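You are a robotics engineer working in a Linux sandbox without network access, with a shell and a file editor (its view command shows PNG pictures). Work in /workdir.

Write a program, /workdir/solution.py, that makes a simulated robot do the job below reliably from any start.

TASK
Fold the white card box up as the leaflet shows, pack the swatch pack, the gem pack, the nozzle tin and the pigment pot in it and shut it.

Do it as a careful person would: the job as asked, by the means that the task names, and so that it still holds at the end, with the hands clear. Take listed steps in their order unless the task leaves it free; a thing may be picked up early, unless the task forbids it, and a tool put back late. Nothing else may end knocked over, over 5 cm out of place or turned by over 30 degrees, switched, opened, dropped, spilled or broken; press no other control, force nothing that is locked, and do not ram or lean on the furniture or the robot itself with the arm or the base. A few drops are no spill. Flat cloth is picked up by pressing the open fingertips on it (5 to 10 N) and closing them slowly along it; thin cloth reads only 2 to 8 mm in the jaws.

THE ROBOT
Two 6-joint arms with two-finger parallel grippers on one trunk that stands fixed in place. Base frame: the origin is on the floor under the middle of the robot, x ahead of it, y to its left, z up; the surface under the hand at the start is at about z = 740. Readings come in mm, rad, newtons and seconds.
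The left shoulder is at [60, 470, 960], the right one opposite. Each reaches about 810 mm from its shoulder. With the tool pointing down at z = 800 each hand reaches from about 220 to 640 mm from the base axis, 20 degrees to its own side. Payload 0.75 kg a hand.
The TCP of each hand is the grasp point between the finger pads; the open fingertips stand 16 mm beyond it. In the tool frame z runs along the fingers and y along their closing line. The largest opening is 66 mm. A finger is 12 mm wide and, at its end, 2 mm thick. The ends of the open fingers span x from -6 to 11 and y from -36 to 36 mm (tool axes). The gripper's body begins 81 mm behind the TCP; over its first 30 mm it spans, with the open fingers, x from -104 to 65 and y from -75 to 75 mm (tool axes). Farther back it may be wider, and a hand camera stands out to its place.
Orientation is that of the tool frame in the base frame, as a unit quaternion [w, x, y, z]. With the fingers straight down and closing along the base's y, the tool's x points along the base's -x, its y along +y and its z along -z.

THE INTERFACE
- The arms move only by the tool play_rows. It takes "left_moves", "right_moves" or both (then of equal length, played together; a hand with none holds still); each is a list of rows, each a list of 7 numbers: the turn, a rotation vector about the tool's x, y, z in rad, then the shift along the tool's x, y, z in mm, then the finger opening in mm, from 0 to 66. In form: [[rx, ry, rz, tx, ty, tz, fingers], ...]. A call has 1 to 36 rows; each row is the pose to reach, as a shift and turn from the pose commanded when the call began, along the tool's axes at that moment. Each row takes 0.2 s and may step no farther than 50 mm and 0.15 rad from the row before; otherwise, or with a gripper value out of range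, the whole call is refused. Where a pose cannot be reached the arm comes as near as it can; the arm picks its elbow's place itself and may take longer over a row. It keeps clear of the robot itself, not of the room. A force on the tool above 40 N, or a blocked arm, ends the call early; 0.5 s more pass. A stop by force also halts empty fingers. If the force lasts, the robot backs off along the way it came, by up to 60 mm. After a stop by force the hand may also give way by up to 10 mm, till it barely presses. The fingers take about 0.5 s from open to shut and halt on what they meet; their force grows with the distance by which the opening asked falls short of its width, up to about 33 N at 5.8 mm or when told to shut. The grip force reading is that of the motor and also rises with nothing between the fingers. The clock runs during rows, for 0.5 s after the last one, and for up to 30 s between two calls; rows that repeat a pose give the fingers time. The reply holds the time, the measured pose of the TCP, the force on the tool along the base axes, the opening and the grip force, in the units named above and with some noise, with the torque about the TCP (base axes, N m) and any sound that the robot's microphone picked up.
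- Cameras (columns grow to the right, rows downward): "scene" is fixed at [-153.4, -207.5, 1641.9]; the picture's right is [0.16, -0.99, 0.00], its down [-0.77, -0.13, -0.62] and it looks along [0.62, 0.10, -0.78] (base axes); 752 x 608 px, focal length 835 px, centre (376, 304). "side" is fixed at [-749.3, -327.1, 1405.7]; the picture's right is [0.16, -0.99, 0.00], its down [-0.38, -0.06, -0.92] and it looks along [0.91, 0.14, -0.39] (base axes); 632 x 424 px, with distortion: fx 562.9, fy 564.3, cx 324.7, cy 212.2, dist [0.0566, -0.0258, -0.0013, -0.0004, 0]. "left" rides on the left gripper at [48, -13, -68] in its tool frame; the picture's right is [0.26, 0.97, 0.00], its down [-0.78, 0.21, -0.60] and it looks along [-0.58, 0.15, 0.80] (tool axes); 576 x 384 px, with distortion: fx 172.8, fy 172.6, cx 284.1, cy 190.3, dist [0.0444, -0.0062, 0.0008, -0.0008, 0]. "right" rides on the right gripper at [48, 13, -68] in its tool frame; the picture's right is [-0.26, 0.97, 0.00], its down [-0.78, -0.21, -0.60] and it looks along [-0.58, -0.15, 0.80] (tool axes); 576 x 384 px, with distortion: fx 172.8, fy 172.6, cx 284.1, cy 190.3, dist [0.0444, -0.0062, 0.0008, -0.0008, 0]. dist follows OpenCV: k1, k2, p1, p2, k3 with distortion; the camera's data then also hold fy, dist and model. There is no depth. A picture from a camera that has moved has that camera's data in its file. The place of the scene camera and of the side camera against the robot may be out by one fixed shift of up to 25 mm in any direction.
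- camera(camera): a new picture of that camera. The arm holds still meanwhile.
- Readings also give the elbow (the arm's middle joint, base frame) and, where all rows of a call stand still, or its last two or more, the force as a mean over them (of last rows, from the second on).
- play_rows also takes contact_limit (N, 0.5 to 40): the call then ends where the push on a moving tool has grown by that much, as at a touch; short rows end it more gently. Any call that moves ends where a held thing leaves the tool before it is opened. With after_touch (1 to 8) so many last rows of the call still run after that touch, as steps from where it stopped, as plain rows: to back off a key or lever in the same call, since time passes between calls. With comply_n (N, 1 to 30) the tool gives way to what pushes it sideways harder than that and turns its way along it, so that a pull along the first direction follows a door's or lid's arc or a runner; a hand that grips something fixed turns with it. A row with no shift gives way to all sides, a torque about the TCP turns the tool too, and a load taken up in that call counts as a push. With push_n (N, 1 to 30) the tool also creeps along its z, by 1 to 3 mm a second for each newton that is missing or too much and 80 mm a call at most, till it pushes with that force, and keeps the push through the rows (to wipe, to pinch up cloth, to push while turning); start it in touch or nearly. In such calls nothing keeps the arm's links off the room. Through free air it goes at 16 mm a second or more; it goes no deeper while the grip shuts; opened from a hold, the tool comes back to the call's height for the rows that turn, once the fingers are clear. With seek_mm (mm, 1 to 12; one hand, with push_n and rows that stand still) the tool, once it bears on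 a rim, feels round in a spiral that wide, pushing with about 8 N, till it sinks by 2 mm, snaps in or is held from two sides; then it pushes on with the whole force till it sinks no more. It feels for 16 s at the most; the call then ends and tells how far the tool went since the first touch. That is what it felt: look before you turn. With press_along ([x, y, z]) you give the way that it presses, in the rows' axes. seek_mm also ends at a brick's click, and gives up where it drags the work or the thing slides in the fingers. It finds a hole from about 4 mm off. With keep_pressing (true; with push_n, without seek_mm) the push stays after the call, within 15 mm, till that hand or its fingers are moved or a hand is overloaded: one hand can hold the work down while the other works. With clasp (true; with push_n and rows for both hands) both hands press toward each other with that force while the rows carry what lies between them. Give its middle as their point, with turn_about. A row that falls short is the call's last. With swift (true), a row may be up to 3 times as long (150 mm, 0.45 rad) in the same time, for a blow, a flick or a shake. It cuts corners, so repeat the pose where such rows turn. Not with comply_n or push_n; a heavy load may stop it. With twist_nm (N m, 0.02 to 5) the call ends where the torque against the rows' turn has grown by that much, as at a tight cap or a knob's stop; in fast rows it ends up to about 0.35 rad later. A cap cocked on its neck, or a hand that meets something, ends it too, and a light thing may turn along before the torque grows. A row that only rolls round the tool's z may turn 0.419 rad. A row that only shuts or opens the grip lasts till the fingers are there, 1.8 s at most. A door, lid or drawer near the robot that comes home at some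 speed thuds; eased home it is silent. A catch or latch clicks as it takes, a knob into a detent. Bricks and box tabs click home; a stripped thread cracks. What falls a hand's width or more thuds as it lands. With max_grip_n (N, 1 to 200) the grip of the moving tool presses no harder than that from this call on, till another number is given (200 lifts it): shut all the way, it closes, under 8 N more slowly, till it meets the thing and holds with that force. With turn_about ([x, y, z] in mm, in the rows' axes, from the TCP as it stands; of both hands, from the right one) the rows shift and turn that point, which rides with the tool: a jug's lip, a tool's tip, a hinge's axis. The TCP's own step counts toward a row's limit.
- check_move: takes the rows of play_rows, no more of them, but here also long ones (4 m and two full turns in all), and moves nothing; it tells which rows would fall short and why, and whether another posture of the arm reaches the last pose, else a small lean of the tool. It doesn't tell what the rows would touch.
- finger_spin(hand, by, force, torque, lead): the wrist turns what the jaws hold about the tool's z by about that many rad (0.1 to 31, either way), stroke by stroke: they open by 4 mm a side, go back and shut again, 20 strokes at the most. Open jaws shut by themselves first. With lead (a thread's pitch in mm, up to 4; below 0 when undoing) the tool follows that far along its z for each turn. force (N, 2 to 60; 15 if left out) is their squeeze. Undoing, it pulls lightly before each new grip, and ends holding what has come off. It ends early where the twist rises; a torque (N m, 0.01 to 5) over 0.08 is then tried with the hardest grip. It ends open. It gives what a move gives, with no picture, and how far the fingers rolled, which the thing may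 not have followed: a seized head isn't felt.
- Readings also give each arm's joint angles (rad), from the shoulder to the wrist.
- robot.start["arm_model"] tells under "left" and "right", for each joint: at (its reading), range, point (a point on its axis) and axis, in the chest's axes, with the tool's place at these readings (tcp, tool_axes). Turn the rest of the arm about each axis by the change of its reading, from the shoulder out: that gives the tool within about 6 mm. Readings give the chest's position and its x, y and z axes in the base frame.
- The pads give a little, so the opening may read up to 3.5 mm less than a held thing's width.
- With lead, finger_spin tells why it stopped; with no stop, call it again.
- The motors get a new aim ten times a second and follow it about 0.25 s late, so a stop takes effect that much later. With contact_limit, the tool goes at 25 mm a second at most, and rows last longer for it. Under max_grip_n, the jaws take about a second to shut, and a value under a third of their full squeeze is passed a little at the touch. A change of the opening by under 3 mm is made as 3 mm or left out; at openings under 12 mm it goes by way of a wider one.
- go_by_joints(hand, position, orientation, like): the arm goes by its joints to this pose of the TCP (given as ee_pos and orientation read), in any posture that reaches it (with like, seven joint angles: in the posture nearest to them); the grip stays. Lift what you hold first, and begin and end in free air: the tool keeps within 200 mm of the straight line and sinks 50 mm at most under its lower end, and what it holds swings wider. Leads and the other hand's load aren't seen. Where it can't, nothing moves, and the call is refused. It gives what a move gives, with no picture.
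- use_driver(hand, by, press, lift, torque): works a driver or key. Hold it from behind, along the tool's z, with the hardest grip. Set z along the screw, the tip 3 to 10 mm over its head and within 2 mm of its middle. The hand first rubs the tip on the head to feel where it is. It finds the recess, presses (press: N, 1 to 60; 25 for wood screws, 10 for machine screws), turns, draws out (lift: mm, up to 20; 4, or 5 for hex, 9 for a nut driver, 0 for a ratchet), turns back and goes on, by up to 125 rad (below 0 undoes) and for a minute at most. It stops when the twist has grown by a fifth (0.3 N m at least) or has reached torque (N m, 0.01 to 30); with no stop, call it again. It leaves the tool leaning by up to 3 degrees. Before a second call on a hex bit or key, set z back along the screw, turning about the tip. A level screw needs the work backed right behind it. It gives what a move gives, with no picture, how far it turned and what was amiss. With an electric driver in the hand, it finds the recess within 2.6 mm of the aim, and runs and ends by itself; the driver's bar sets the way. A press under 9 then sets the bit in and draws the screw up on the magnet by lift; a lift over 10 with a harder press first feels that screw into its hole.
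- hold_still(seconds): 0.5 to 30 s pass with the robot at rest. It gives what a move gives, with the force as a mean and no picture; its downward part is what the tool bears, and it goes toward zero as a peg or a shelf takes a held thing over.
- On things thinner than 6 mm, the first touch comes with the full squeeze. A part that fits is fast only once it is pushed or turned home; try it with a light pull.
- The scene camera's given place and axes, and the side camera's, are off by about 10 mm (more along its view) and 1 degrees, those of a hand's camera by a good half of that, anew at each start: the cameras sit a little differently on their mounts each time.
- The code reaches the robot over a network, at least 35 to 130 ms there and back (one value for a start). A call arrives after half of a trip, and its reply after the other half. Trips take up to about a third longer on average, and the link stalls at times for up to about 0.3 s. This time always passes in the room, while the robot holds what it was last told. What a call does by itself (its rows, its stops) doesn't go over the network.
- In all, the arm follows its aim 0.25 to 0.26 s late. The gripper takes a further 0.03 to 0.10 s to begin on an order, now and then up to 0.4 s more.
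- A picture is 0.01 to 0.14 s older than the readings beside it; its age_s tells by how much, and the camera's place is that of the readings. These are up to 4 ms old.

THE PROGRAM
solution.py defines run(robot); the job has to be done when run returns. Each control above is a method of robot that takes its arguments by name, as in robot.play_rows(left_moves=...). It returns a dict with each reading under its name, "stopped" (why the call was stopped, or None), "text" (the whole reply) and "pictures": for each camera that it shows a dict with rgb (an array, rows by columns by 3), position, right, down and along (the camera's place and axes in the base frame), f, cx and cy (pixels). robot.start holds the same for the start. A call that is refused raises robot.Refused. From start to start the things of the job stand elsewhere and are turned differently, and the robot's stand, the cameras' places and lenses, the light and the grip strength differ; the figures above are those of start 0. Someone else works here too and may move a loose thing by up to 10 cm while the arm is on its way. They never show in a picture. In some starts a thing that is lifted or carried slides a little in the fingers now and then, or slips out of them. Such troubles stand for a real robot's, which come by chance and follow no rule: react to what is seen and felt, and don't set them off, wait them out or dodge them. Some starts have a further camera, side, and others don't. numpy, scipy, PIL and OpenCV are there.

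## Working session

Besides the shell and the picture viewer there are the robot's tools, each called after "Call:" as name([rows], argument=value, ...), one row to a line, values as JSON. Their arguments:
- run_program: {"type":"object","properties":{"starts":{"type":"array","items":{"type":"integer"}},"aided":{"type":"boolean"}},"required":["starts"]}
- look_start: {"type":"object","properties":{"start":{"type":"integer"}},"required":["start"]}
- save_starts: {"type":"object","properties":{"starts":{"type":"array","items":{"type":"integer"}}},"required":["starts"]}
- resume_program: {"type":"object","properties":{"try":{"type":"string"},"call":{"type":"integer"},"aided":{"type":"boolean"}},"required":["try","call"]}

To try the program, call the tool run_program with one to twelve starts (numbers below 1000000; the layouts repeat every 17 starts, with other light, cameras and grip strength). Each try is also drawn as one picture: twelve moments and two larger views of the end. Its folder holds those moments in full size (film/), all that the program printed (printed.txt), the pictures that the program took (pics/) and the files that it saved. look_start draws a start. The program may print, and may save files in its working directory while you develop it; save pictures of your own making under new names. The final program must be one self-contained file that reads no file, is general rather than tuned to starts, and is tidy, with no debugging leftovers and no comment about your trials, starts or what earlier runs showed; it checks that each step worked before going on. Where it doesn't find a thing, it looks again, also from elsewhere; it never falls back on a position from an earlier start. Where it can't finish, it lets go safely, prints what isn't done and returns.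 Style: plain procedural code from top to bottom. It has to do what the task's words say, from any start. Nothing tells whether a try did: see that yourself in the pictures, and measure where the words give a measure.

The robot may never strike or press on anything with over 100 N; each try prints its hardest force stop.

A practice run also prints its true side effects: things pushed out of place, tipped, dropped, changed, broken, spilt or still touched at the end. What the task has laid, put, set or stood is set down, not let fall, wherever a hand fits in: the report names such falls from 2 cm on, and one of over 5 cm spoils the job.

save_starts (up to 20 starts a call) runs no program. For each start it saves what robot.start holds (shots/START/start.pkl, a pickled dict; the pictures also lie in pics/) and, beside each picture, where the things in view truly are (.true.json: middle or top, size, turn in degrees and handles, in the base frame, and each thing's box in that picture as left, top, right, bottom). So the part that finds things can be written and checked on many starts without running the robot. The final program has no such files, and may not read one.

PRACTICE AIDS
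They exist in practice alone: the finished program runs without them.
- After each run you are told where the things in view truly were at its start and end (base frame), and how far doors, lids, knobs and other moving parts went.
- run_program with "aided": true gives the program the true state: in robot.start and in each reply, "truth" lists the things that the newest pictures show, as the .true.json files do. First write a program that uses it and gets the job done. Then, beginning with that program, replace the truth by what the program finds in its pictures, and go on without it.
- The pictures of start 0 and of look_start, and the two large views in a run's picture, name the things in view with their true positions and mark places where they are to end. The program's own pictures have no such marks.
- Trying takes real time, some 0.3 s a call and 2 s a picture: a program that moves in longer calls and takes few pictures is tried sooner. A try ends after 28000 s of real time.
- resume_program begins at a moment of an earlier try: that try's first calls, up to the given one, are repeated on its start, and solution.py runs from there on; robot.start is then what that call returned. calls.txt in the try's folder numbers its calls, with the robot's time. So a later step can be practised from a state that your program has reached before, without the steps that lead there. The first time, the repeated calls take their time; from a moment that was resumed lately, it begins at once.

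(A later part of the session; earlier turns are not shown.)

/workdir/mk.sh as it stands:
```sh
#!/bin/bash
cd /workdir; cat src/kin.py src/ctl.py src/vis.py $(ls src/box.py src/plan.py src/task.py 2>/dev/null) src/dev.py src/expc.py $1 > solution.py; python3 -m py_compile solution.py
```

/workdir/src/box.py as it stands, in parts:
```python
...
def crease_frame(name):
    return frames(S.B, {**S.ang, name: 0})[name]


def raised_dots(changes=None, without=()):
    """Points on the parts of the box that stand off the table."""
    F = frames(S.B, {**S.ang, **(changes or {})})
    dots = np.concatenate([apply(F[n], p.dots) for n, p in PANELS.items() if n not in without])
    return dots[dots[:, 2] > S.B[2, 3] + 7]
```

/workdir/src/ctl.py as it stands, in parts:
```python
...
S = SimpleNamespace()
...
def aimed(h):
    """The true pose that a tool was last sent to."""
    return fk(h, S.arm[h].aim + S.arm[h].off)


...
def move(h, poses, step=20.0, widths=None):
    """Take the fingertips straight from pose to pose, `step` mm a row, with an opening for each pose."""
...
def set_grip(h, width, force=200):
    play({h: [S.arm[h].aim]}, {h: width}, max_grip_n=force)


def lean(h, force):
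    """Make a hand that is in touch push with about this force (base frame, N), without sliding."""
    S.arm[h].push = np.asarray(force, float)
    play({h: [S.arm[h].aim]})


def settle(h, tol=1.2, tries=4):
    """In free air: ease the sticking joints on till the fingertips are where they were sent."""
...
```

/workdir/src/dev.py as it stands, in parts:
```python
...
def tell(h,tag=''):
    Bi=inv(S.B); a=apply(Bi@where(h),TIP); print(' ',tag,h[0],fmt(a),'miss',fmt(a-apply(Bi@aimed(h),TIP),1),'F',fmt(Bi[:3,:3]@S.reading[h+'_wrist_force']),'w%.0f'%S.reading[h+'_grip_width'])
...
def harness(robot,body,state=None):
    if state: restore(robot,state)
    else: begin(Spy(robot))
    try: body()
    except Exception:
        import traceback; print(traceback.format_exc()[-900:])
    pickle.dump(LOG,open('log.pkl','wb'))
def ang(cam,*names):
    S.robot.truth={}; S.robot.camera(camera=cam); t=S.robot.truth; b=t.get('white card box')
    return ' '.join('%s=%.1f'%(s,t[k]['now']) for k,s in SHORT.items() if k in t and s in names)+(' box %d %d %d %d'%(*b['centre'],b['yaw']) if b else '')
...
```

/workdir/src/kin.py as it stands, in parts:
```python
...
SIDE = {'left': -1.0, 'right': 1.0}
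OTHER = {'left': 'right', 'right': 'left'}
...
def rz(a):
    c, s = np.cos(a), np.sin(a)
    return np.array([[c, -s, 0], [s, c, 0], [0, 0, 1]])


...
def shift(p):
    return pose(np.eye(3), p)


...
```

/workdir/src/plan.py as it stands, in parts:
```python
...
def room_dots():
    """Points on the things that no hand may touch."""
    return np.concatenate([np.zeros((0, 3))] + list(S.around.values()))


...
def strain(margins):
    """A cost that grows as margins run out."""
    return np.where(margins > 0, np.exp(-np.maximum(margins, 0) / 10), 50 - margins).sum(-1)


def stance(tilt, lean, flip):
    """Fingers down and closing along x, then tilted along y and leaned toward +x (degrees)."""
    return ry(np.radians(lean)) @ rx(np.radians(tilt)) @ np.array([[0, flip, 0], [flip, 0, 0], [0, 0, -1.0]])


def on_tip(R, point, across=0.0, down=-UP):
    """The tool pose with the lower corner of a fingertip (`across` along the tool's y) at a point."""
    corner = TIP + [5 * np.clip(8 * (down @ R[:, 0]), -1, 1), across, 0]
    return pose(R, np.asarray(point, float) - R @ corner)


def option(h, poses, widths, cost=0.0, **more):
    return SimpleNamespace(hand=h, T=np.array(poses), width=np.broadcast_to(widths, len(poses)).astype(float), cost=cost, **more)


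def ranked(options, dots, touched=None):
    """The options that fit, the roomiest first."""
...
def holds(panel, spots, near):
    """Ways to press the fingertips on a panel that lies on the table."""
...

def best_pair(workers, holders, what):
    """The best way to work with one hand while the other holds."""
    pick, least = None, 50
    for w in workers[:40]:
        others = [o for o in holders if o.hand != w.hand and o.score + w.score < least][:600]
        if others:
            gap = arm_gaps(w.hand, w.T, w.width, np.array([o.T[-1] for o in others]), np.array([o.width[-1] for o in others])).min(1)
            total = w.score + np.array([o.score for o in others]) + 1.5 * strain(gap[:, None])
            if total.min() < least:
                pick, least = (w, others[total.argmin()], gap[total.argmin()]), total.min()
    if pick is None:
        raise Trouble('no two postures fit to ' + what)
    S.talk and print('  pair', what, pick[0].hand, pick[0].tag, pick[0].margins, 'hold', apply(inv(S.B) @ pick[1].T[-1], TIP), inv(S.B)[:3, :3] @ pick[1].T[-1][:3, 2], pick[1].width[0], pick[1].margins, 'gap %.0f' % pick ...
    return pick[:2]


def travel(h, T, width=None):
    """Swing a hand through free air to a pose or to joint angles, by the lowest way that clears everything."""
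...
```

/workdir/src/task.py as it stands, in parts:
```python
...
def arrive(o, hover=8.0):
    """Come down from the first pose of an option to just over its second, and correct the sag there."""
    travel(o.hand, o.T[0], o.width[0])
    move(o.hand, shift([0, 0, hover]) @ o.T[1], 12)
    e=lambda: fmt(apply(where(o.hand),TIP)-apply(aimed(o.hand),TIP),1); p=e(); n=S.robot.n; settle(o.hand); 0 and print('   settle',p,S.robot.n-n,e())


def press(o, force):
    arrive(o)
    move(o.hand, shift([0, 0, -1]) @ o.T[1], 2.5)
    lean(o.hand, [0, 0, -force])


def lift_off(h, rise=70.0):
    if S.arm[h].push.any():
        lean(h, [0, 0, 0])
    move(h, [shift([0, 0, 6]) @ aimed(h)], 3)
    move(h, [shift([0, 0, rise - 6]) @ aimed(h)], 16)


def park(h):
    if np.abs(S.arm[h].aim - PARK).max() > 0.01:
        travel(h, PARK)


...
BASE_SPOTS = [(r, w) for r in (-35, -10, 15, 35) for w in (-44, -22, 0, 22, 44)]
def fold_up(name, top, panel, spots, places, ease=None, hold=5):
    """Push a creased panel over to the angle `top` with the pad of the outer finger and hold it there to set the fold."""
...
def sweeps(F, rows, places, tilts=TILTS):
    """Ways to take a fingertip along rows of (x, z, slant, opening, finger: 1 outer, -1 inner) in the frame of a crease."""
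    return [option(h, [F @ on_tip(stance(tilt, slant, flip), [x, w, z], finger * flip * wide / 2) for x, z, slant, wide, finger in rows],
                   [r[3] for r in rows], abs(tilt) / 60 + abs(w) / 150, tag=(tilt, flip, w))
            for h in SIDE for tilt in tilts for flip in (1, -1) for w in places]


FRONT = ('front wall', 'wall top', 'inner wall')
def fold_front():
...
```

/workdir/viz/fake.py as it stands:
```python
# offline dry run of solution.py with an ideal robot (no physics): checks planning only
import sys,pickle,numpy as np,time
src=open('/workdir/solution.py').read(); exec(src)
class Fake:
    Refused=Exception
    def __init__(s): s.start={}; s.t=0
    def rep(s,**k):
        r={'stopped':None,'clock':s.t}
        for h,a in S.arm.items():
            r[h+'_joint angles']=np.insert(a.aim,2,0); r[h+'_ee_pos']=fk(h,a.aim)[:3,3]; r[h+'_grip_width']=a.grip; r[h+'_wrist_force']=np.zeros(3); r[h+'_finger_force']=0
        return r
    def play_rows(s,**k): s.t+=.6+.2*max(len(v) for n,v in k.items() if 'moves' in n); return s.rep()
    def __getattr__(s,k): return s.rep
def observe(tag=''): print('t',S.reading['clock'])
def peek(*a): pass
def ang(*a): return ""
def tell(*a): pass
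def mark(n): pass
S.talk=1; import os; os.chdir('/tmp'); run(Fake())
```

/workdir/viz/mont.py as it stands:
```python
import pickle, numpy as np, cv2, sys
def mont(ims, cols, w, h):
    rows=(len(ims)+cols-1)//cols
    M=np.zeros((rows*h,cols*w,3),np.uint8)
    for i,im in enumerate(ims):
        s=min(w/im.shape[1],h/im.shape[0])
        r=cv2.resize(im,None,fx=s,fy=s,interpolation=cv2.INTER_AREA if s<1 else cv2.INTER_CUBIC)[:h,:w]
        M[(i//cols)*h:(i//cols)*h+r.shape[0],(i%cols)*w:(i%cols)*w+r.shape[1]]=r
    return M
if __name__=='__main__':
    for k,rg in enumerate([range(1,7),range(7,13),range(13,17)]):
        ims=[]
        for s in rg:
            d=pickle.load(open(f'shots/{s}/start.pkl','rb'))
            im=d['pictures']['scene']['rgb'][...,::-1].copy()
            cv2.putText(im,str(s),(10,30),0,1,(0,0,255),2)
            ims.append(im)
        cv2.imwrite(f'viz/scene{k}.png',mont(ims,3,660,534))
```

Call:
resume_program(try="035_start8", call=430, aided=true)

```text
start 8: the program ran to its end; ended at 817 s after 53 calls; force stops 0; side effects: kit box front is still touched; kit box inner is still touched; picture: runs/038_start8/film.png
truly, at the start (base frame, mm): white card box middle [451.0, -26.0, 741.0], turned -178.0 degrees; swatch pack middle [340.0, 253.0, 750.0], turned -175.0 degrees; white card box inside top [451.0, -28.0, 743.0], turned -178.0 degrees; gem pack middle [545.0, 210.0, 750.0], turned -103.0 degrees; nozzle tin middle [527.0, 305.0, 750.0], turned 120.0 degrees; pigment pot middle [620.0, 288.0, 751.0], turned -149.0 degrees; white card box right side middle [338.0, -31.0, 741.0], turned to -0.0 degrees (shut 90.0, open 0.0); white card box right back ear middle [343.0, -133.0, 741.0], turned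 to 0.0 degrees (shut 90.0, open 0.0); white card box right front ear middle [334.0, 72.0, 741.0], turned to -0.0 degrees (shut 90.0, open 0.0); white card box back wall middle [456.0, -129.0, 741.0], turned to -0.0 degrees (shut 90.0, open 0.0); white card box front wall middle [447.0, 77.0, 741.0], turned to -0.0 degrees (shut 90.0, open 0.0); white card box wall top middle [446.0, 107.0, 741.0], turned to -0.0 degrees (shut 90.0, open 0.0); white card box inner wall middle [445.0, 137.0, 741.0], turned to -0.0 degrees (shut 90.0, open 0.0); white card box right lid wing middle [358.0, -234.0, 741.0], turned to 0.0 degrees (shut 90.0, open 0.0); white card box left side middle [564.0, -21.0, 741.0], turned to -0.0 degrees (shut 90.0, open 0.0); white card box lid middle [460.0, -227.0, 741.0], turned to 0.0 degrees (shut 90.0, open 0.0)
truly, at the end (base frame, mm): white card box middle [424.0, 34.0, 783.0], turned -173.0 degrees; swatch pack middle [340.0, 253.0, 750.0], turned -175.0 degrees; white card box inside top [424.0, 32.0, 785.0], turned -173.0 degrees; gem pack middle [545.0, 210.0, 750.0], turned -103.0 degrees; nozzle tin middle [527.0, 305.0, 750.0], turned 120.0 degrees; pigment pot middle [620.0, 288.0, 751.0], turned -149.0 degrees; white card box wall top middle [415.0, 102.0, 851.0], turned to 47.2 degrees (shut 90.0, open 0.0); white card box inner wall middle [417.0, 84.0, 832.0], turned to 92.5 degrees (shut 90.0, open 0.0); white card box front wall middle [414.0, 107.0, 823.0], turned to 85.1 degrees (shut 90.0, open 0.0); white card box right front ear middle [359.0, 94.0, 821.0], turned to 89.5 degrees (shut 90.0, open 0.0); white card box left side middle [509.0, 40.0, 810.0], turned to 91.6 degrees (shut 90.0, open 0.0); white card box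 right side middle [339.0, 18.0, 810.0], turned to 91.6 degrees (shut 90.0, open 0.0); white card box left back ear middle [489.0, -33.0, 797.0], turned to 93.3 degrees (shut 90.0, open 0.0); white card box right back ear middle [377.0, -50.0, 796.0], turned to 89.4 degrees (shut 90.0, open 0.0); white card box back wall middle [437.0, -67.0, 767.0], turned to 1.5 degrees (shut 90.0, open 0.0); white card box lid middle [449.0, -164.0, 755.0], turned to 1.4 degrees (shut 90.0, open 0.0)
truly, parts that move: white card box right side turns from 90 (shut) to 0 (open) degrees: -0 at the start, -0 to 91.9 on the way, 91.6 at the end; white card box right back ear turns from 90 (shut) to 0 (open) degrees: 0 at the start, 0 to 89.6 on the way, 89.4 at the end; white card box right front ear turns from 90 (shut) to 0 (open) degrees: -0 at the start, -0 to 90.2 on the way, 89.5 at the end; white card box back wall turns from 90 (shut) to 0 (open) degrees: -0 at the start, -1.1 to 1.5 on the way, 1.5 at the end; white card box front wall turns from 90 (shut) to 0 (open) degrees: -0 at the start, -0 to 90.6 on the way, 85.1 at the end; white card box wall top turns from 90 (shut) to 0 (open) degrees: -0 at the start, -0 to 69.8 on the way, 47.2 at the end; white card box inner wall turns from 90 (shut) to 0 (open) degrees: -0 at the start, -0 to 138.7 on the way, 92.5 at the end; white card box right lid wing turns from 90 (shut) to 0 (open) degrees: 0 at the start, 0 to 0.1 on the way, 0.1 at the end
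(20, 1, -35) [ 5.3 64.2 99.  26.1] (65, 220, 30, -1, 90) [51.9 89.6 61.8 99. ] 30.667492
  F+=90.1 fw=90.6 top=25.8 in=134. l 69,-32,28 miss -3.7,-1.2,10.9 F 1,5,-0 w17
  F+=90.0 fw=90.6 top=53.7 in=123. l 73,-33,27 miss -0.0,-2.5,10.2 F -5,-6,8 w9
== mark over call 453 t 785.4
  F+=90.0 fw=90.5 top=58.6 in=120. r 71,66,59 miss 1.0,0.6,0.9 F 0,1,3 w0
  F+=90.0 fw=90.5 top=59.3 in=120. r 72,66,59 miss 1.1,0.8,0.5 F -0,0,12 w0
  F+=90.0 fw=90.5 top=59.8 in=119. r 72,66,58 miss 1.3,0.6,0.2 F 1,-1,22 w0
  F+=90.0 fw=90.5 top=60.3 in=119. r 71,66,58 miss 0.8,0.8,-0.0 F -0,-1,30 w0
  F+=90.0 fw=90.5 top=60.8 in=118. r 71,66,58 miss 0.5,0.8,-0.1 F 1,-1,33 w0
  F+=89.6 fw=90.0 top=69.3 in=106. r 70,66,58 miss -0.0,1.0,-0.7 F 4,-4,29 w0
  F+=89.6 fw=90.0 top=69.8 in=110. r 70,66,57 miss -0.1,1.0,-0.9 F 4,-4,32 w0
[483]  t=817: [ 424.   34. -263.] S+=91 S-=91 F+=89 B+=89 B-=93 fw=85 top=47 in=92 bw=1 lid=1
```

```bash
cd /workdir && cat > src/exp8.py <<'EOF'
A=('F+','F-','fw','top','in')
def body():
    h,g='left','right'
    def t(n): tell(g,n+' '+ang(h,*A)[:-21]+' w%.1f f%.1f'%(S.reading['left_grip_width'],S.reading['left_finger_force']))
    move(g,shift([0,0,-7])@aimed(g),2.5)
    lean(g,[0,0,-16]); S.robot.hold_still(seconds=1); t('16')
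    set_grip(h,11,4); t('open');  set_grip(h,0,4); t('shut4'); S.robot.hold_still(seconds=3); t('3s')
    for f in (24,30,34):
        lean(g,[0,0,-f]); S.robot.hold_still(seconds=2); t(str(f))
    S.robot.hold_still(seconds=6); t('6s')
    set_grip(h,11,4); t('open');  set_grip(h,0,2); t('shut2'); S.robot.hold_still(seconds=3); t('3s')
    lean(g,[0,0,-10]); S.robot.hold_still(seconds=3); t('10')
    lift_off(g); t('off')
    lean(h,[0,0,0])
    set_grip(h,20); t('20')
def run(robot): harness(robot,body,'/workdir/runs/038_start8/state_over.pkl')
EOF
./mk.sh src/exp8.py
```

```text
(no output)
```

Call:
resume_program(try="038_start8", call=453, aided=true)

```text
start 8: the program ran to its end; ended at 828 s after 37 calls; force stops 0; side effects: kit box front is still touched; kit box inner is still touched; picture: runs/039_start8/film.png
truly, at the start (base frame, mm): white card box middle [451.0, -26.0, 741.0], turned -178.0 degrees; swatch pack middle [340.0, 253.0, 750.0], turned -175.0 degrees; white card box inside top [451.0, -28.0, 743.0], turned -178.0 degrees; gem pack middle [545.0, 210.0, 750.0], turned -103.0 degrees; nozzle tin middle [527.0, 305.0, 750.0], turned 120.0 degrees; pigment pot middle [620.0, 288.0, 751.0], turned -149.0 degrees; white card box right side middle [338.0, -31.0, 741.0], turned to -0.0 degrees (shut 90.0, open 0.0); white card box right back ear middle [343.0, -133.0, 741.0], turned to 0.0 degrees (shut 90.0, open 0.0); white card box right front ear middle [334.0, 72.0, 741.0], turned to -0.0 degrees (shut 90.0, open 0.0); white card box back wall middle [456.0, -129.0, 741.0], turned to -0.0 degrees (shut 90.0, open 0.0); white card box front wall middle [447.0, 77.0, 741.0], turned to -0.0 degrees (shut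 90.0, open 0.0); white card box wall top middle [446.0, 107.0, 741.0], turned to -0.0 degrees (shut 90.0, open 0.0); white card box inner wall middle [445.0, 137.0, 741.0], turned to -0.0 degrees (shut 90.0, open 0.0); white card box right lid wing middle [358.0, -234.0, 741.0], turned to 0.0 degrees (shut 90.0, open 0.0); white card box left side middle [564.0, -21.0, 741.0], turned to -0.0 degrees (shut 90.0, open 0.0); white card box lid middle [460.0, -227.0, 741.0], turned to 0.0 degrees (shut 90.0, open 0.0)
truly, at the end (base frame, mm): white card box middle [426.0, 25.0, 742.0], turned -173.0 degrees; swatch pack middle [340.0, 253.0, 750.0], turned -175.0 degrees; white card box inside top [427.0, 23.0, 743.0], turned -173.0 degrees; gem pack middle [545.0, 210.0, 750.0], turned -103.0 degrees; nozzle tin middle [527.0, 305.0, 750.0], turned 120.0 degrees; pigment pot middle [620.0, 288.0, 751.0], turned -149.0 degrees; white card box inner wall middle [419.0, 88.0, 774.0], turned to 106.1 degrees (shut 90.0, open 0.0); white card box front wall middle [417.0, 102.0, 768.0], turned to 88.7 degrees (shut 90.0, open 0.0); white card box wall top middle [418.0, 99.0, 797.0], turned to 55.1 degrees (shut 90.0, open 0.0); white card box left side middle [512.0, 35.0, 768.0], turned to 91.6 degrees (shut 90.0, open 0.0); white card box right front ear middle [362.0, 91.0, 767.0], turned to 89.6 degrees (shut 90.0, open 0.0); white card box right side middle [341.0, 15.0, 768.0], turned to 91.6 degrees (shut 90.0, open 0.0); white card box left back ear middle [491.0, -40.0, 767.0], turned to 93.3 degrees (shut 90.0, open 0.0); white card box right back ear middle [379.0, -54.0, 767.0], turned to 89.5 degrees (shut 90.0, open 0.0); white card box back wall middle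 [438.0, -78.0, 741.0], turned to -0.0 degrees (shut 90.0, open 0.0); white card box lid middle [449.0, -175.0, 741.0], turned to 0.0 degrees (shut 90.0, open 0.0)
truly, parts that move: white card box right side turns from 90 (shut) to 0 (open) degrees: -0 at the start, -0 to 91.9 on the way, 91.6 at the end; white card box right back ear turns from 90 (shut) to 0 (open) degrees: 0 at the start, 0 to 89.6 on the way, 89.5 at the end; white card box right front ear turns from 90 (shut) to 0 (open) degrees: -0 at the start, -0 to 90.2 on the way, 89.6 at the end; white card box back wall turns from 90 (shut) to 0 (open) degrees: -0 at the start, -1.1 to -0 on the way, -0 at the end; white card box front wall turns from 90 (shut) to 0 (open) degrees: -0 at the start, -0 to 90.6 on the way, 88.7 at the end; white card box wall top turns from 90 (shut) to 0 (open) degrees: -0 at the start, -0 to 69.8 on the way, 55.1 at the end; white card box inner wall turns from 90 (shut) to 0 (open) degrees: -0 at the start, -0 to 138.7 on the way, 106.1 at the end; white card box right lid wing turns from 90 (shut) to 0 (open) degrees: 0 at the start, 0 to 0.1 on the way, 0.1 at the end
  16 F+=90.0 fw=90.5 top=59.4 in=120. w8.0 f21.0 r 71,65,58 miss 1.0,0.5,0.2 F 1,0,20 w0
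  open F+=89.6 fw=89.9 top=68.9 in=106. w10.5 f1.0 r 71,65,58 miss 0.5,0.2,-0.5 F -1,1,24 w0
  shut4 F+=89.6 fw=89.9 top=69.4 in=106. w11.0 f2.3 r 71,65,58 miss 0.5,0.3,-0.6 F 1,-0,21 w0
  3s F+=89.6 fw=89.8 top=69.5 in=108. w11.0 f2.3 r 71,65,58 miss 0.5,0.3,-0.6 F 1,-0,21 w0
  24 F+=89.6 fw=89.9 top=69.5 in=108. w9.5 f8.0 r 71,65,58 miss 0.6,0.3,-0.6 F 2,-0,24 w0
  30 F+=89.6 fw=89.9 top=69.5 in=108. w9.5 f8.3 r 71,65,58 miss 0.6,0.4,-0.7 F 0,-0,31 w0
  34 F+=89.6 fw=89.9 top=69.5 in=108. w9.5 f7.9 r 71,65,57 miss 0.5,0.5,-0.8 F 1,-2,35 w0
  6s F+=89.6 fw=89.9 top=69.5 in=109. w9.5 f7.9 r 71,65,57 miss 0.5,0.5,-0.8 F 1,-2,35 w0
  open F+=89.6 fw=89.8 top=69.8 in=108. w11.5 f0.1 r 71,65,57 miss 0.4,0.5,-0.8 F 3,-1,36 w0
  shut2 F+=89.6 fw=89.9 top=69.5 in=109. w9.8 f3.0 r 71,65,57 miss 0.4,0.5,-0.8 F 1,-1,36 w0
  3s F+=89.6 fw=89.9 top=69.5 in=109. w9.8 f3.0 r 71,65,57 miss 0.4,0.5,-0.8 F 1,-1,36 w0
  10 F+=89.6 fw=89.9 top=69.4 in=109. w9.8 f3.2 r 71,65,58 miss 0.2,0.1,-0.6 F -6,2,16 w0
  off F+=89.7 fw=90.1 top=66.6 in=112. w9.5 f2.9 r 73,67,131 miss 2.3,1.6,2.2 F -0,-0,-2 w0
  20 F+=89.6 fw=88.7 top=55.1 in=106. w20.0 f0.4 r 73,66,132 miss 2.2,1.5,4.0 F 2,-0,-3 w0
```

```bash
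cd /workdir && cat > src/exp8.py <<'EOF'
A=('fw','top','in')
def body():
    h,g='left','right'
    def t(n): tell(g,n+' '+ang(h,*A).split(' box')[0]+' w%.1f f%.1f'%(S.reading['left_grip_width'],S.reading['left_finger_force']))
    set_grip(h,0,10); t('shut10')
    move(g,shift([0,0,-7])@aimed(g),2.5)
    for f in (10,20,30):
        lean(g,[0,0,-f]); S.robot.hold_still(seconds=2); t(str(f))
    for f in (7,4,2):
        set_grip(h,0,f);  S.robot.hold_still(seconds=2); t('shut%d'%f)
    lean(g,[0,0,-4]); set_grip(h,0,8); t('again')
    for f in (15,30):
        lean(g,[0,0,-f]); S.robot.hold_still(seconds=2); t(str(f))
    lift_off(g); t('off')
    lean(h,[0,0,0])
    set_grip(h,20); t('20')
def run(robot): harness(robot,body,'/workdir/runs/038_start8/state_over.pkl')
EOF
./mk.sh src/exp8.py
```

```text
(no output)
```

Call:
resume_program(try="038_start8", call=453, aided=true)

```text
start 8: the program ran to its end; ended at 823 s after 37 calls; force stops 0; side effects: kit box front is still touched; kit box inner is still touched; kit box does not stay where it was left; picture: runs/040_start8/film.png
truly, at the start (base frame, mm): white card box middle [451.0, -26.0, 741.0], turned -178.0 degrees; swatch pack middle [340.0, 253.0, 750.0], turned -175.0 degrees; white card box inside top [451.0, -28.0, 743.0], turned -178.0 degrees; gem pack middle [545.0, 210.0, 750.0], turned -103.0 degrees; nozzle tin middle [527.0, 305.0, 750.0], turned 120.0 degrees; pigment pot middle [620.0, 288.0, 751.0], turned -149.0 degrees; white card box right side middle [338.0, -31.0, 741.0], turned to -0.0 degrees (shut 90.0, open 0.0); white card box right back ear middle [343.0, -133.0, 741.0], turned to 0.0 degrees (shut 90.0, open 0.0); white card box right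 front ear middle [334.0, 72.0, 741.0], turned to -0.0 degrees (shut 90.0, open 0.0); white card box back wall middle [456.0, -129.0, 741.0], turned to -0.0 degrees (shut 90.0, open 0.0); white card box front wall middle [447.0, 77.0, 741.0], turned to -0.0 degrees (shut 90.0, open 0.0); white card box wall top middle [446.0, 107.0, 741.0], turned to -0.0 degrees (shut 90.0, open 0.0); white card box inner wall middle [445.0, 137.0, 741.0], turned to -0.0 degrees (shut 90.0, open 0.0); white card box right lid wing middle [358.0, -234.0, 741.0], turned to 0.0 degrees (shut 90.0, open 0.0); white card box left side middle [564.0, -21.0, 741.0], turned to -0.0 degrees (shut 90.0, open 0.0); white card box lid middle [460.0, -227.0, 741.0], turned to 0.0 degrees (shut 90.0, open 0.0)
truly, at the end (base frame, mm): white card box middle [427.0, 24.0, 742.0], turned -174.0 degrees; swatch pack middle [340.0, 253.0, 750.0], turned -175.0 degrees; white card box inside top [427.0, 23.0, 743.0], turned -174.0 degrees; gem pack middle [545.0, 210.0, 750.0], turned -103.0 degrees; nozzle tin middle [527.0, 305.0, 750.0], turned 120.0 degrees; pigment pot middle [620.0, 288.0, 751.0], turned -149.0 degrees; white card box inner wall middle [420.0, 86.0, 775.0], turned to 104.9 degrees (shut 90.0, open 0.0); white card box wall top middle [418.0, 99.0, 798.0], turned to 53.7 degrees (shut 90.0, open 0.0); white card box front wall middle [418.0, 101.0, 769.0], turned to 88.4 degrees (shut 90.0, open 0.0); white card box left side middle [512.0, 33.0, 769.0], turned to 91.6 degrees (shut 90.0, open 0.0); white card box right front ear middle [363.0, 91.0, 768.0], turned to 89.6 degrees (shut 90.0, open 0.0); white card box right side middle [341.0, 15.0, 769.0], turned to 91.6 degrees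 (shut 90.0, open 0.0); white card box left back ear middle [490.0, -41.0, 767.0], turned to 93.4 degrees (shut 90.0, open 0.0); white card box right back ear middle [378.0, -55.0, 767.0], turned to 89.5 degrees (shut 90.0, open 0.0); white card box back wall middle [438.0, -78.0, 742.0], turned to 0.3 degrees (shut 90.0, open 0.0); white card box lid middle [448.0, -176.0, 741.0], turned to 0.0 degrees (shut 90.0, open 0.0)
truly, parts that move: white card box right side turns from 90 (shut) to 0 (open) degrees: -0 at the start, -0 to 91.7 on the way, 91.6 at the end; white card box right back ear turns from 90 (shut) to 0 (open) degrees: 0 at the start, 0 to 89.6 on the way, 89.5 at the end; white card box right front ear turns from 90 (shut) to 0 (open) degrees: -0 at the start, -0 to 89.6 on the way, 89.6 at the end; white card box back wall turns from 90 (shut) to 0 (open) degrees: -0 at the start, -1 to 0.3 on the way, 0.3 at the end; white card box front wall turns from 90 (shut) to 0 (open) degrees: -0 at the start, -0 to 90.5 on the way, 88.4 at the end; white card box wall top turns from 90 (shut) to 0 (open) degrees: -0 at the start, -0 to 70.4 on the way, 53.7 at the end; white card box inner wall turns from 90 (shut) to 0 (open) degrees: -0 at the start, -0 to 120.9 on the way, 104.9 at the end; white card box right lid wing turns from 90 (shut) to 0 (open) degrees: 0 at the start, 0 to 0.1 on the way, 0.1 at the end
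  shut10 fw=90.5 top=58.7 in=120.5 w8.5 f10.7 r 71,66,64 miss 0.5,1.0,-0.9 F 1,-0,1 w0
  10 fw=90.5 top=60.0 in=119.5 w8.5 f11.0 r 71,66,59 miss 0.8,0.5,0.5 F 2,-1,13 w0
  20 fw=90.5 top=60.9 in=118.7 w8.5 f10.8 r 71,66,58 miss 0.7,0.6,0.2 F 1,-1,22 w0
  30 fw=90.4 top=66.0 in=113.9 w8.5 f11.4 r 71,66,58 miss 0.4,0.8,-0.3 F 3,-4,30 w0
  shut7 fw=90.0 top=68.9 in=111.1 w8.8 f8.2 r 71,66,58 miss 0.4,1.1,-0.5 F 3,-3,31 w0
  shut4 fw=90.0 top=70.0 in=110.0 w9.0 f5.1 r 71,66,58 miss 0.1,0.8,-0.7 F 7,-6,27 w0
  shut2 fw=89.9 top=70.4 in=109.2 w9.2 f2.8 r 71,66,57 miss 0.2,1.0,-0.8 F 2,-2,32 w0
  again fw=90.0 top=69.5 in=110.5 w9.0 f5.8 r 70,66,58 miss -0.2,0.8,-0.4 F 2,-3,8 w0
  15 fw=90.0 top=69.3 in=110.7 w9.0 f7.3 r 70,66,58 miss -0.1,0.9,-0.5 F -1,-1,17 w0
  30 fw=90.0 top=69.8 in=110.2 w9.0 f7.0 r 70,66,58 miss -0.1,1.1,-0.7 F 4,-4,30 w0
  off fw=90.1 top=68.5 in=111.4 w9.0 f7.5 r 73,66,131 miss 2.7,0.9,3.1 F -0,0,-3 w0
  20 fw=88.4 top=53.7 in=104.9 w20.2 f1.2 r 74,66,133 miss 3.0,0.8,4.7 F 1,-0,-2 w0
```

```bash
cd /workdir && ls runs/040_start8/pics | head -40; cat viz/show.py; ls runs/040_start8/film
```

```text
512_left.json
512_left.png
516_left.json
516_left.png
519_left.json
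519_left.png
522_left.json
522_left.png
525_left.json
525_left.png
528_left.json
528_left.png
531_left.json
531_left.png
534_left.json
534_left.png
537_left.json
537_left.png
540_left.json
540_left.png
544_left.json
544_left.png
547_left.json
547_left.png
import sys,glob,cv2; sys.path.insert(0,'/workdir/viz')
from mont import mont
run=sorted(glob.glob('/workdir/runs/*'+sys.argv[1]+'*'))[-1] if sys.argv[1]!='last' else sorted(glob.glob('/workdir/runs/*'))[-1]
cols=int(sys.argv[2]); w=int(sys.argv[3]); ims=[]
for a in sys.argv[4:]:
    a,_,crop=a.partition('@'); fs=sorted(glob.glob(run+'/pics/*'+a.split(':')[0]+'*.png'))
    if ':' in a: fs=eval('fs[%s]'%a.split(':',1)[1]); fs=[fs] if isinstance(fs,str) else fs
    for f in fs:
        im=cv2.imread(f)
        if crop: x0,y0,x1,y1=map(int,crop.split(',')); im=im[y0:y1,x0:x1]
        im=(255*(im/255.)**0.8).astype('uint8'); s=w/im.shape[1]; im=cv2.resize(im,None,fx=s,fy=s,interpolation=cv2.INTER_CUBIC if s>1 else cv2.INTER_AREA)
        cv2.putText(im,f.split('/')[-1][:-4],(4,16),0,.55,(0,0,255),2); ims.append(im)
cv2.imwrite('/workdir/viz/a.png',mont(ims,cols,w,min(i.shape[0] for i in ims)))
00_784s.png
01_784s.png
02_784s.png
03_784s.png
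04_784s.png
05_784s.png
06_823s.png
07_823s.png
08_823s.png
09_823s.png
10_823s.png
11_823s.png
```

```bash
cd /workdir && python3 viz/show.py 040 2 760 537_left@120,20,480,300 547_left@120,20,480,300
```

```text
(no output)
```

View /workdir/viz/a.png

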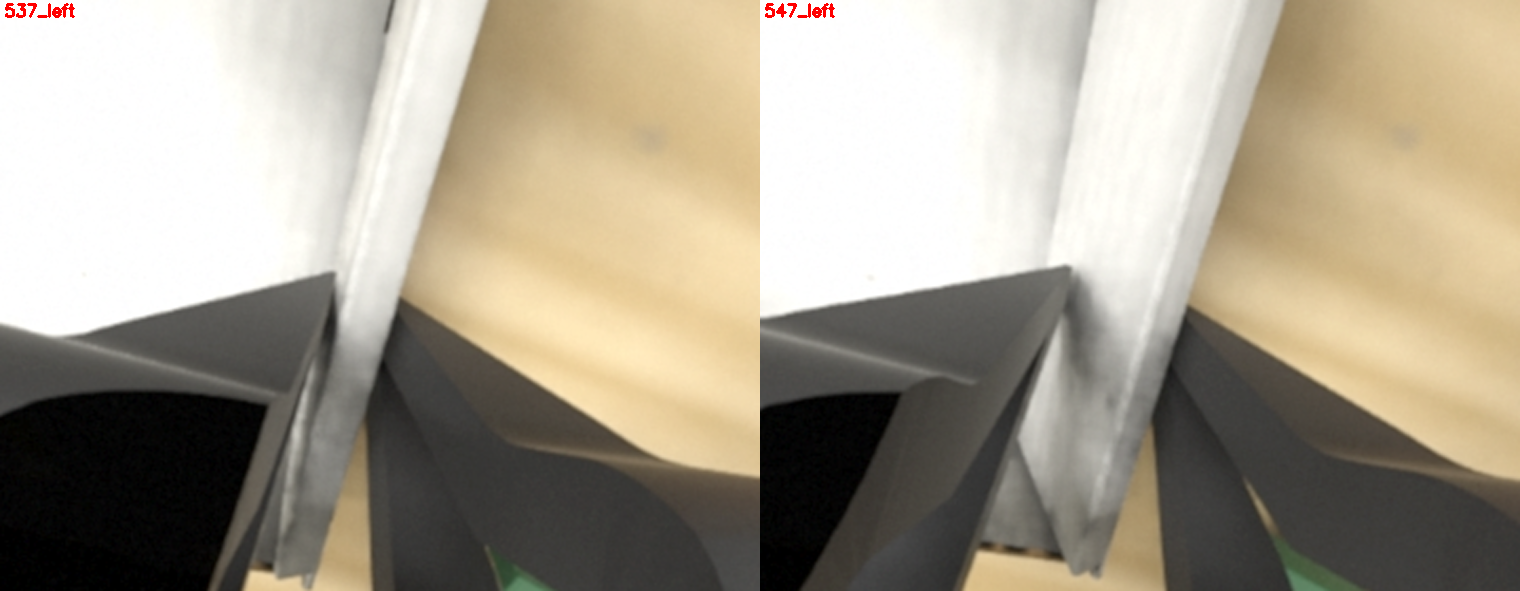

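```bash
cd /workdir && python3 viz/show.py 040 3 500 537_left@260,0,360,90 547_left@260,0,360,90 512_left@260,0,360,90; cp viz/a.png viz/b.png; ls runs/011_start8/pics | head -30
```

```text
000_left.json
000_left.png
000_right.json
000_right.png
000_scene.json
000_scene.png
000_side.json
000_side.png
005_left.json
005_left.png
007_left.json
007_left.png
010_left.json
010_left.png
012_left.json
012_left.png
015_left.json
015_left.png
017_left.json
017_left.png
021_right.json
021_right.png
024_right.json
024_right.png
026_right.json
026_right.png
029_right.json
029_right.png
032_right.json
032_right.png
```

View /workdir/viz/a.png

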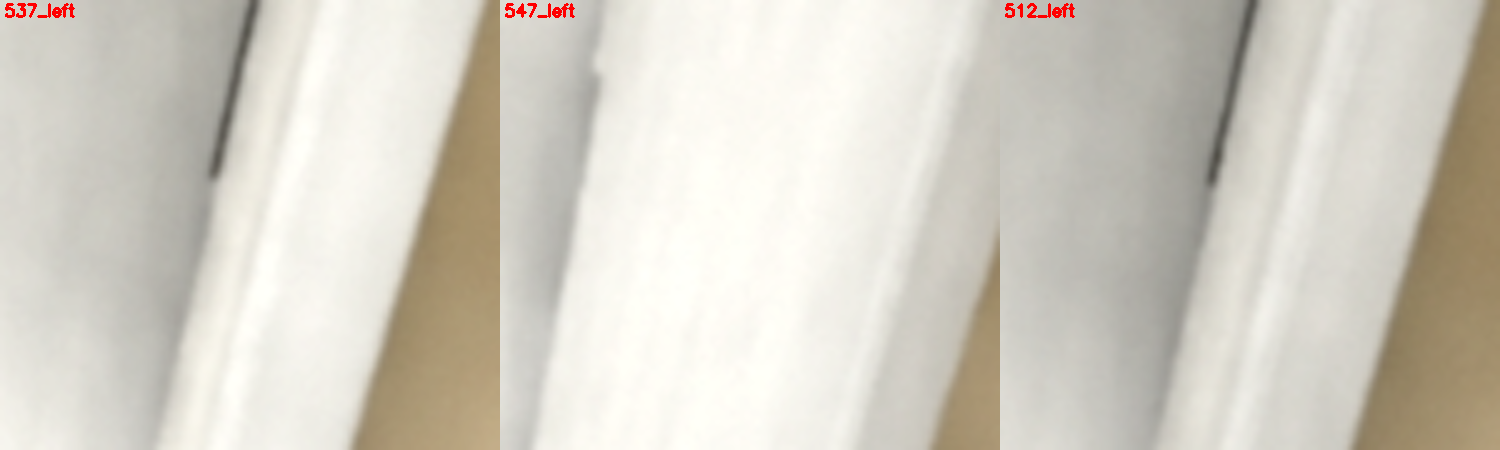

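```bash
cd /workdir && cat >> src/task.py <<'EOF'


ROLL = [(85, 130, 25, 30), (85, 70, 25, 30), (30, 80, 32, 60), (-5, 81, 36, 60), (-24, 75, 36, 48), (-28, 64, 24, 42), (-29, 54, 14, 40),
        (-30, 42, 8, 38), (-26, 30, 4, 32), (-18, 20, 0, 23), (-11, 14, 0, 14)]


def lock_front():
    F = crease_frame('front wall')
    walls = np.concatenate([raised_dots(without=FRONT + ('right front ear', 'left front ear')), room_dots()])
    pinches = ranked(sweeps(F, [r + (-1,) for r in ROLL], (-35, -20, 20, 35), (-30, -20, -10, 10, 20, 30)), walls)
    presses = []
    for w in (-62, -48, 48, 62):
        for way in range(0, 360, 20):
            for tilt in (10, 20, 30, 40):
                for roll in (0, 90, 180, 270):
                    R = rz(np.radians(way)) @ stance(tilt, 0, 1) @ rz(np.radians(roll))
                    if abs(R[0, 0]) > 0.75 and (roll % 180 or R[0, 0] * R[2, 0] > 0):
                        T = S.B @ on_tip(R, [70.5, w, 58.5])
                        presses += [option(h, [shift([0, 0, 40]) @ T, T], 0, tilt / 60, tag=(w, way, tilt, roll)) for h in SIDE]
    presses = ranked(presses, room_dots())
    ends = [option(p.hand, p.T[-1:], 10, score=p.score, tag=p.tag, margins=p.margins, whole=p) for p in pinches]
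    pinch, push = best_pair(ends, presses, 'lock the front wall', 25)
    pinch = pinch.whole
    holders = ranked(holds('base', BASE_SPOTS, F[:3, 3]), raised_dots({'front wall': 85, 'wall top': 15, 'inner wall': 80}))
    holder = best_pair([pinch], holders, 'roll the front wall')[1]
    h, g = pinch.hand, push.hand
    def t(n): tell(g,n+' '+ang(h,'S+','S-','fw','top','in').split(' box')[0]+' w%.1f f%.1f'%(S.reading[h+'_grip_width'],S.reading[h+'_finger_force']))
    park(h)
    press(holder, 15)
    travel(h, pinch.T[0], 30)
    move(h, pinch.T[1], 15)
    settle(h)
    move(h, pinch.T[2:5], 4, pinch.width[2:5])
    S.arm[h].push = np.array([0, 0, -4.0])
    move(h, pinch.T[5:], 4, pinch.width[5:]); t('rolled')
    set_grip(h, 0)
    S.robot.hold_still(seconds=3); t('pinched')
    lean(h, [0, 0, -12])
    lean(h, [0, 0, -5]); t('leaned')
    S.ang.update({'front wall': 90, 'wall top': 58, 'inner wall': 121})
    lift_off(g)
    arrive(push, 8); mark('over')
    move(g, shift([0, 0, -1]) @ push.T[1], 2.5)
    for f,p in ((20,10),(28,6),(28,3)):
        lean(g, [0, 0, -f]); set_grip(h,0,p); S.robot.hold_still(seconds=2); t('%d %d'%(f,p))
    lift_off(g); t('off')
    lean(h, [0, 0, 0])
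    set_grip(h, 20); t('20')
EOF
python3 - <<'EOF'
s=open('/workdir/src/plan.py').read()
s=s.replace("def best_pair(workers, holders, what):","def best_pair(workers, holders, what, extra=0):").replace("1.5 * strain(gap[:, None])","1.5 * strain(gap[:, None]) + 3 * np.exp(-gap / 20) * (extra > 0)")
open('/workdir/src/plan.py','w').write(s)
EOF
cat > src/exp8.py <<'EOF'
def body():
    for s in ('right side','left side'):
        h=fold_up(s,91,'base',BASE_SPOTS,(-25,0,25),hold=1); lift_off(OTHER[h]); observe()
    mark('square')
    h=fold_front(); lift_off(OTHER[h]); lock_front()
def run(robot): harness(robot,body,'/workdir/runs/035_start8/state_ears.pkl')
EOF
./mk.sh src/exp8.py; python3 viz/fake.py | tail -20
```

```text
  pair fold the right side right (0, -1, 25) [ 34.4 100.1  37.7  57.1] hold [ 31.5 -18.8   4.5] [-0.2  0.2 -1. ] 60.0 [40.7 57.5 99.  12.3] gap 24
t 26.000000000000007
  pair fold the left side left (-30, -1, 25) [45.3 61.6 99.  32.6] hold [-33.1  17.4   3.7] [ 0.1 -0.1 -1. ] 60.0 [56.7 68.3 64.2 16.7] gap 18
t 60.00000000000001
  pair raise the front wall left (0, 1, -10) [60.4 65.3 99.  33.9] hold [-30.5  42.6   4.5] [ 0.3 -0.1 -1. ] 60.0 [57.8 57.5 99.   6. ] gap 12
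t 97.80000000000001
  pair lock the front wall left (10, 1, -35) [30.7 76.9 99.  49. ] hold [70.5 62.  58.5] [-0.  -0.6 -0.8] 0.0 [35.6 69.3 30.6 99. ] gap 39
  pair roll the front wall left (10, 1, -35) [30.7 76.9 99.  49. ] hold [-5.5 42.6  4.5] [ 0.3 -0.1 -1. ] 60.0 [58.5 57.5 99.  16.1] gap 9
```

Call:
resume_program(try="035_start8", call=350, aided=true)

```text
start 8: the program ran to its end; ended at 826 s after 130 calls; force stops 0; side effects: kit box front is still touched; kit box inner is still touched; picture: runs/041_start8/film.png
truly, at the start (base frame, mm): white card box middle [451.0, -26.0, 741.0], turned -178.0 degrees; swatch pack middle [340.0, 253.0, 750.0], turned -175.0 degrees; white card box inside top [451.0, -28.0, 743.0], turned -178.0 degrees; gem pack middle [545.0, 210.0, 750.0], turned -103.0 degrees; nozzle tin middle [527.0, 305.0, 750.0], turned 120.0 degrees; pigment pot middle [620.0, 288.0, 751.0], turned -149.0 degrees; white card box right side middle [338.0, -31.0, 741.0], turned to -0.0 degrees (shut 90.0, open 0.0); white card box right back ear middle [343.0, -133.0, 741.0], turned to 0.0 degrees (shut 90.0, open 0.0); white card box right front ear middle [334.0, 72.0, 741.0], turned to -0.0 degrees (shut 90.0, open 0.0); white card box back wall middle [456.0, -129.0, 741.0], turned to -0.0 degrees (shut 90.0, open 0.0); white card box front wall middle [447.0, 77.0, 741.0], turned to -0.0 degrees (shut 90.0, open 0.0); white card box wall top middle [446.0, 107.0, 741.0], turned to -0.0 degrees (shut 90.0, open 0.0); white card box inner wall middle [445.0, 137.0, 741.0], turned to -0.0 degrees (shut 90.0, open 0.0); white card box right lid wing middle [358.0, -234.0, 741.0], turned to 0.0 degrees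 (shut 90.0, open 0.0); white card box left side middle [564.0, -21.0, 741.0], turned to -0.0 degrees (shut 90.0, open 0.0); white card box lid middle [460.0, -227.0, 741.0], turned to 0.0 degrees (shut 90.0, open 0.0)
truly, at the end (base frame, mm): white card box middle [426.0, 21.0, 742.0], turned -174.0 degrees; swatch pack middle [340.0, 253.0, 750.0], turned -175.0 degrees; white card box inside top [426.0, 19.0, 743.0], turned -174.0 degrees; gem pack middle [545.0, 210.0, 750.0], turned -103.0 degrees; nozzle tin middle [527.0, 305.0, 750.0], turned 120.0 degrees; pigment pot middle [620.0, 288.0, 751.0], turned -149.0 degrees; white card box left front ear middle [474.0, 100.0, 767.0], turned to 89.6 degrees (shut 90.0, open 0.0); white card box inner wall middle [419.0, 85.0, 773.0], turned to 109.2 degrees (shut 90.0, open 0.0); white card box front wall middle [418.0, 97.0, 768.0], turned to 89.1 degrees (shut 90.0, open 0.0); white card box wall top middle [418.0, 95.0, 797.0], turned to 55.7 degrees (shut 90.0, open 0.0); white card box left side middle [511.0, 30.0, 768.0], turned to 91.6 degrees (shut 90.0, open 0.0); white card box right front ear middle [362.0, 88.0, 767.0], turned to 89.6 degrees (shut 90.0, open 0.0); white card box right side middle [341.0, 11.0, 768.0], turned to 91.6 degrees (shut 90.0, open 0.0); white card box left back ear middle [490.0, -44.0, 767.0], turned to 93.4 degrees (shut 90.0, open 0.0); white card box right back ear middle [378.0, -62.0, 767.0], turned to 82.8 degrees (shut 90.0, open 0.0); white card box back wall middle [437.0, -82.0, 741.0], turned to -0.0 degrees (shut 90.0, open 0.0)
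truly, parts that move: white card box right side turns from 90 (shut) to 0 (open) degrees: -0 at the start, -0 to 159.8 on the way, 91.6 at the end; white card box right back ear turns from 90 (shut) to 0 (open) degrees: 0 at the start, -74.8 to 156.4 on the way, 82.8 at the end; white card box right front ear turns from 90 (shut) to 0 (open) degrees: -0 at the start, -74.8 to 154.1 on the way, 89.6 at the end; white card box back wall turns from 90 (shut) to 0 (open) degrees: -0 at the start, -1.1 to -0 on the way, -0 at the end; white card box front wall turns from 90 (shut) to 0 (open) degrees: -0 at the start, -0 to 90.6 on the way, 89.1 at the end; white card box wall top turns from 90 (shut) to 0 (open) degrees: -0 at the start, -0 to 71.1 on the way, 55.7 at the end; white card box inner wall turns from 90 (shut) to 0 (open) degrees: -0 at the start, -0 to 137.3 on the way, 109.2 at the end; white card box right lid wing turns from 90 (shut) to 0 (open) degrees: 0 at the start, 0 to 0.1 on the way, 0.1 at the end
  short -1.5 force 0.0 S+=91.9 F+=87.9 F-=97. r -23,72,49 miss 1.7,-1.1,1.2 F -6,5,1 w30
  S+=91.9 F+=87.9 F-=97.1 box 422 17 741 -174 r -23,71,49 miss 1.8,-1.3,1.1 F -6,4,2 w30
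[374]  t=664: [ 422.   16. -264.] S+=91 S-=79 F+=87 F-=97 B+=89 B-=93 fw=0 top=0 in=11 bw=0
  short 4.4 force 0.0 S-=87.3 F+=87.8 F-=97. l 20,-77,53 miss -1.3,-3.4,2.2 F -6,-7,-3 w30
  short 0.8 force 3.0 S-=90.9 F+=87.8 F-=97. l 18,-74,53 miss -2.8,-0.6,1.9 F -5,-8,-4 w30
  S-=91.2 F+=87.8 F-=97.1 box 422 17 741 -174 l 18,-74,53 miss -2.8,-0.3,2.1 F -4,-6,-3 w30
[404]  t=704: [ 423.   18. -264.] S+=91 S-=91 F+=87 F-=97 B+=89 B-=93 fw=0 top=0 in=11 bw=0
== mark square call 404 t 704.0
  S+=91.9 S-=91.3 F+=88.7 F-=97.1 fw=57.2 top=15.2 in=71. l 50,-14,80 miss 2.2,-4.3,3.9 F 8,4,3 w51
[426]  t=748: [ 423.   18. -264.] S+=91 S-=91 F+=88 F-=97 B+=89 B-=93 fw=29 top=4 in=40 bw=0
== mark front1 call 426 t 748.3
   ## 443 stopped in row 15 (left hand): the held thing left the tool; the comma
  rolled S+=91.9 S-=91.9 fw=90.6 top=21.6 in=137.0 w17.2 f24.6 r -6,22,5 miss -0.4,-0.4,1.1 F -1,2,9 w60
  pinched S+=91.8 S-=91.7 fw=90.6 top=47.0 in=126.6 w14.2 f24.6 r -6,22,5 miss -0.6,-0.6,1.0 F -3,3,9 w60
  leaned S+=91.7 S-=91.7 fw=90.6 top=53.6 in=123.8 w8.8 f23.0 r -6,21,5 miss -0.8,-1.3,1.0 F -2,2,11 w60
== mark over call 460 t 804.7
  20 10 S+=91.6 S-=91.6 fw=90.2 top=65.8 in=114.0 w8.5 f10.8 r 72,62,59 miss 1.6,0.2,1.0 F 3,-1,26 w0
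  28 6 S+=91.6 S-=91.6 fw=89.9 top=70.3 in=109.7 w9.0 f5.8 r 71,62,58 miss 0.8,0.2,0.2 F -3,-0,30 w0
  28 3 S+=91.6 S-=91.6 fw=89.8 top=71.1 in=108.4 w9.5 f3.1 r 71,62,57 miss 0.9,0.5,-0.1 F -3,1,31 w0
  off S+=91.6 S-=91.6 fw=90.1 top=68.1 in=111.7 w9.2 f3.2 r 76,63,131 miss 5.1,1.1,3.9 F 0,0,-2 w0
  20 S+=91.6 S-=91.6 fw=89.1 top=55.7 in=109.2 w18.2 f1.5 r 76,63,133 miss 5.3,0.9,5.2 F 1,-1,-2 w0
```

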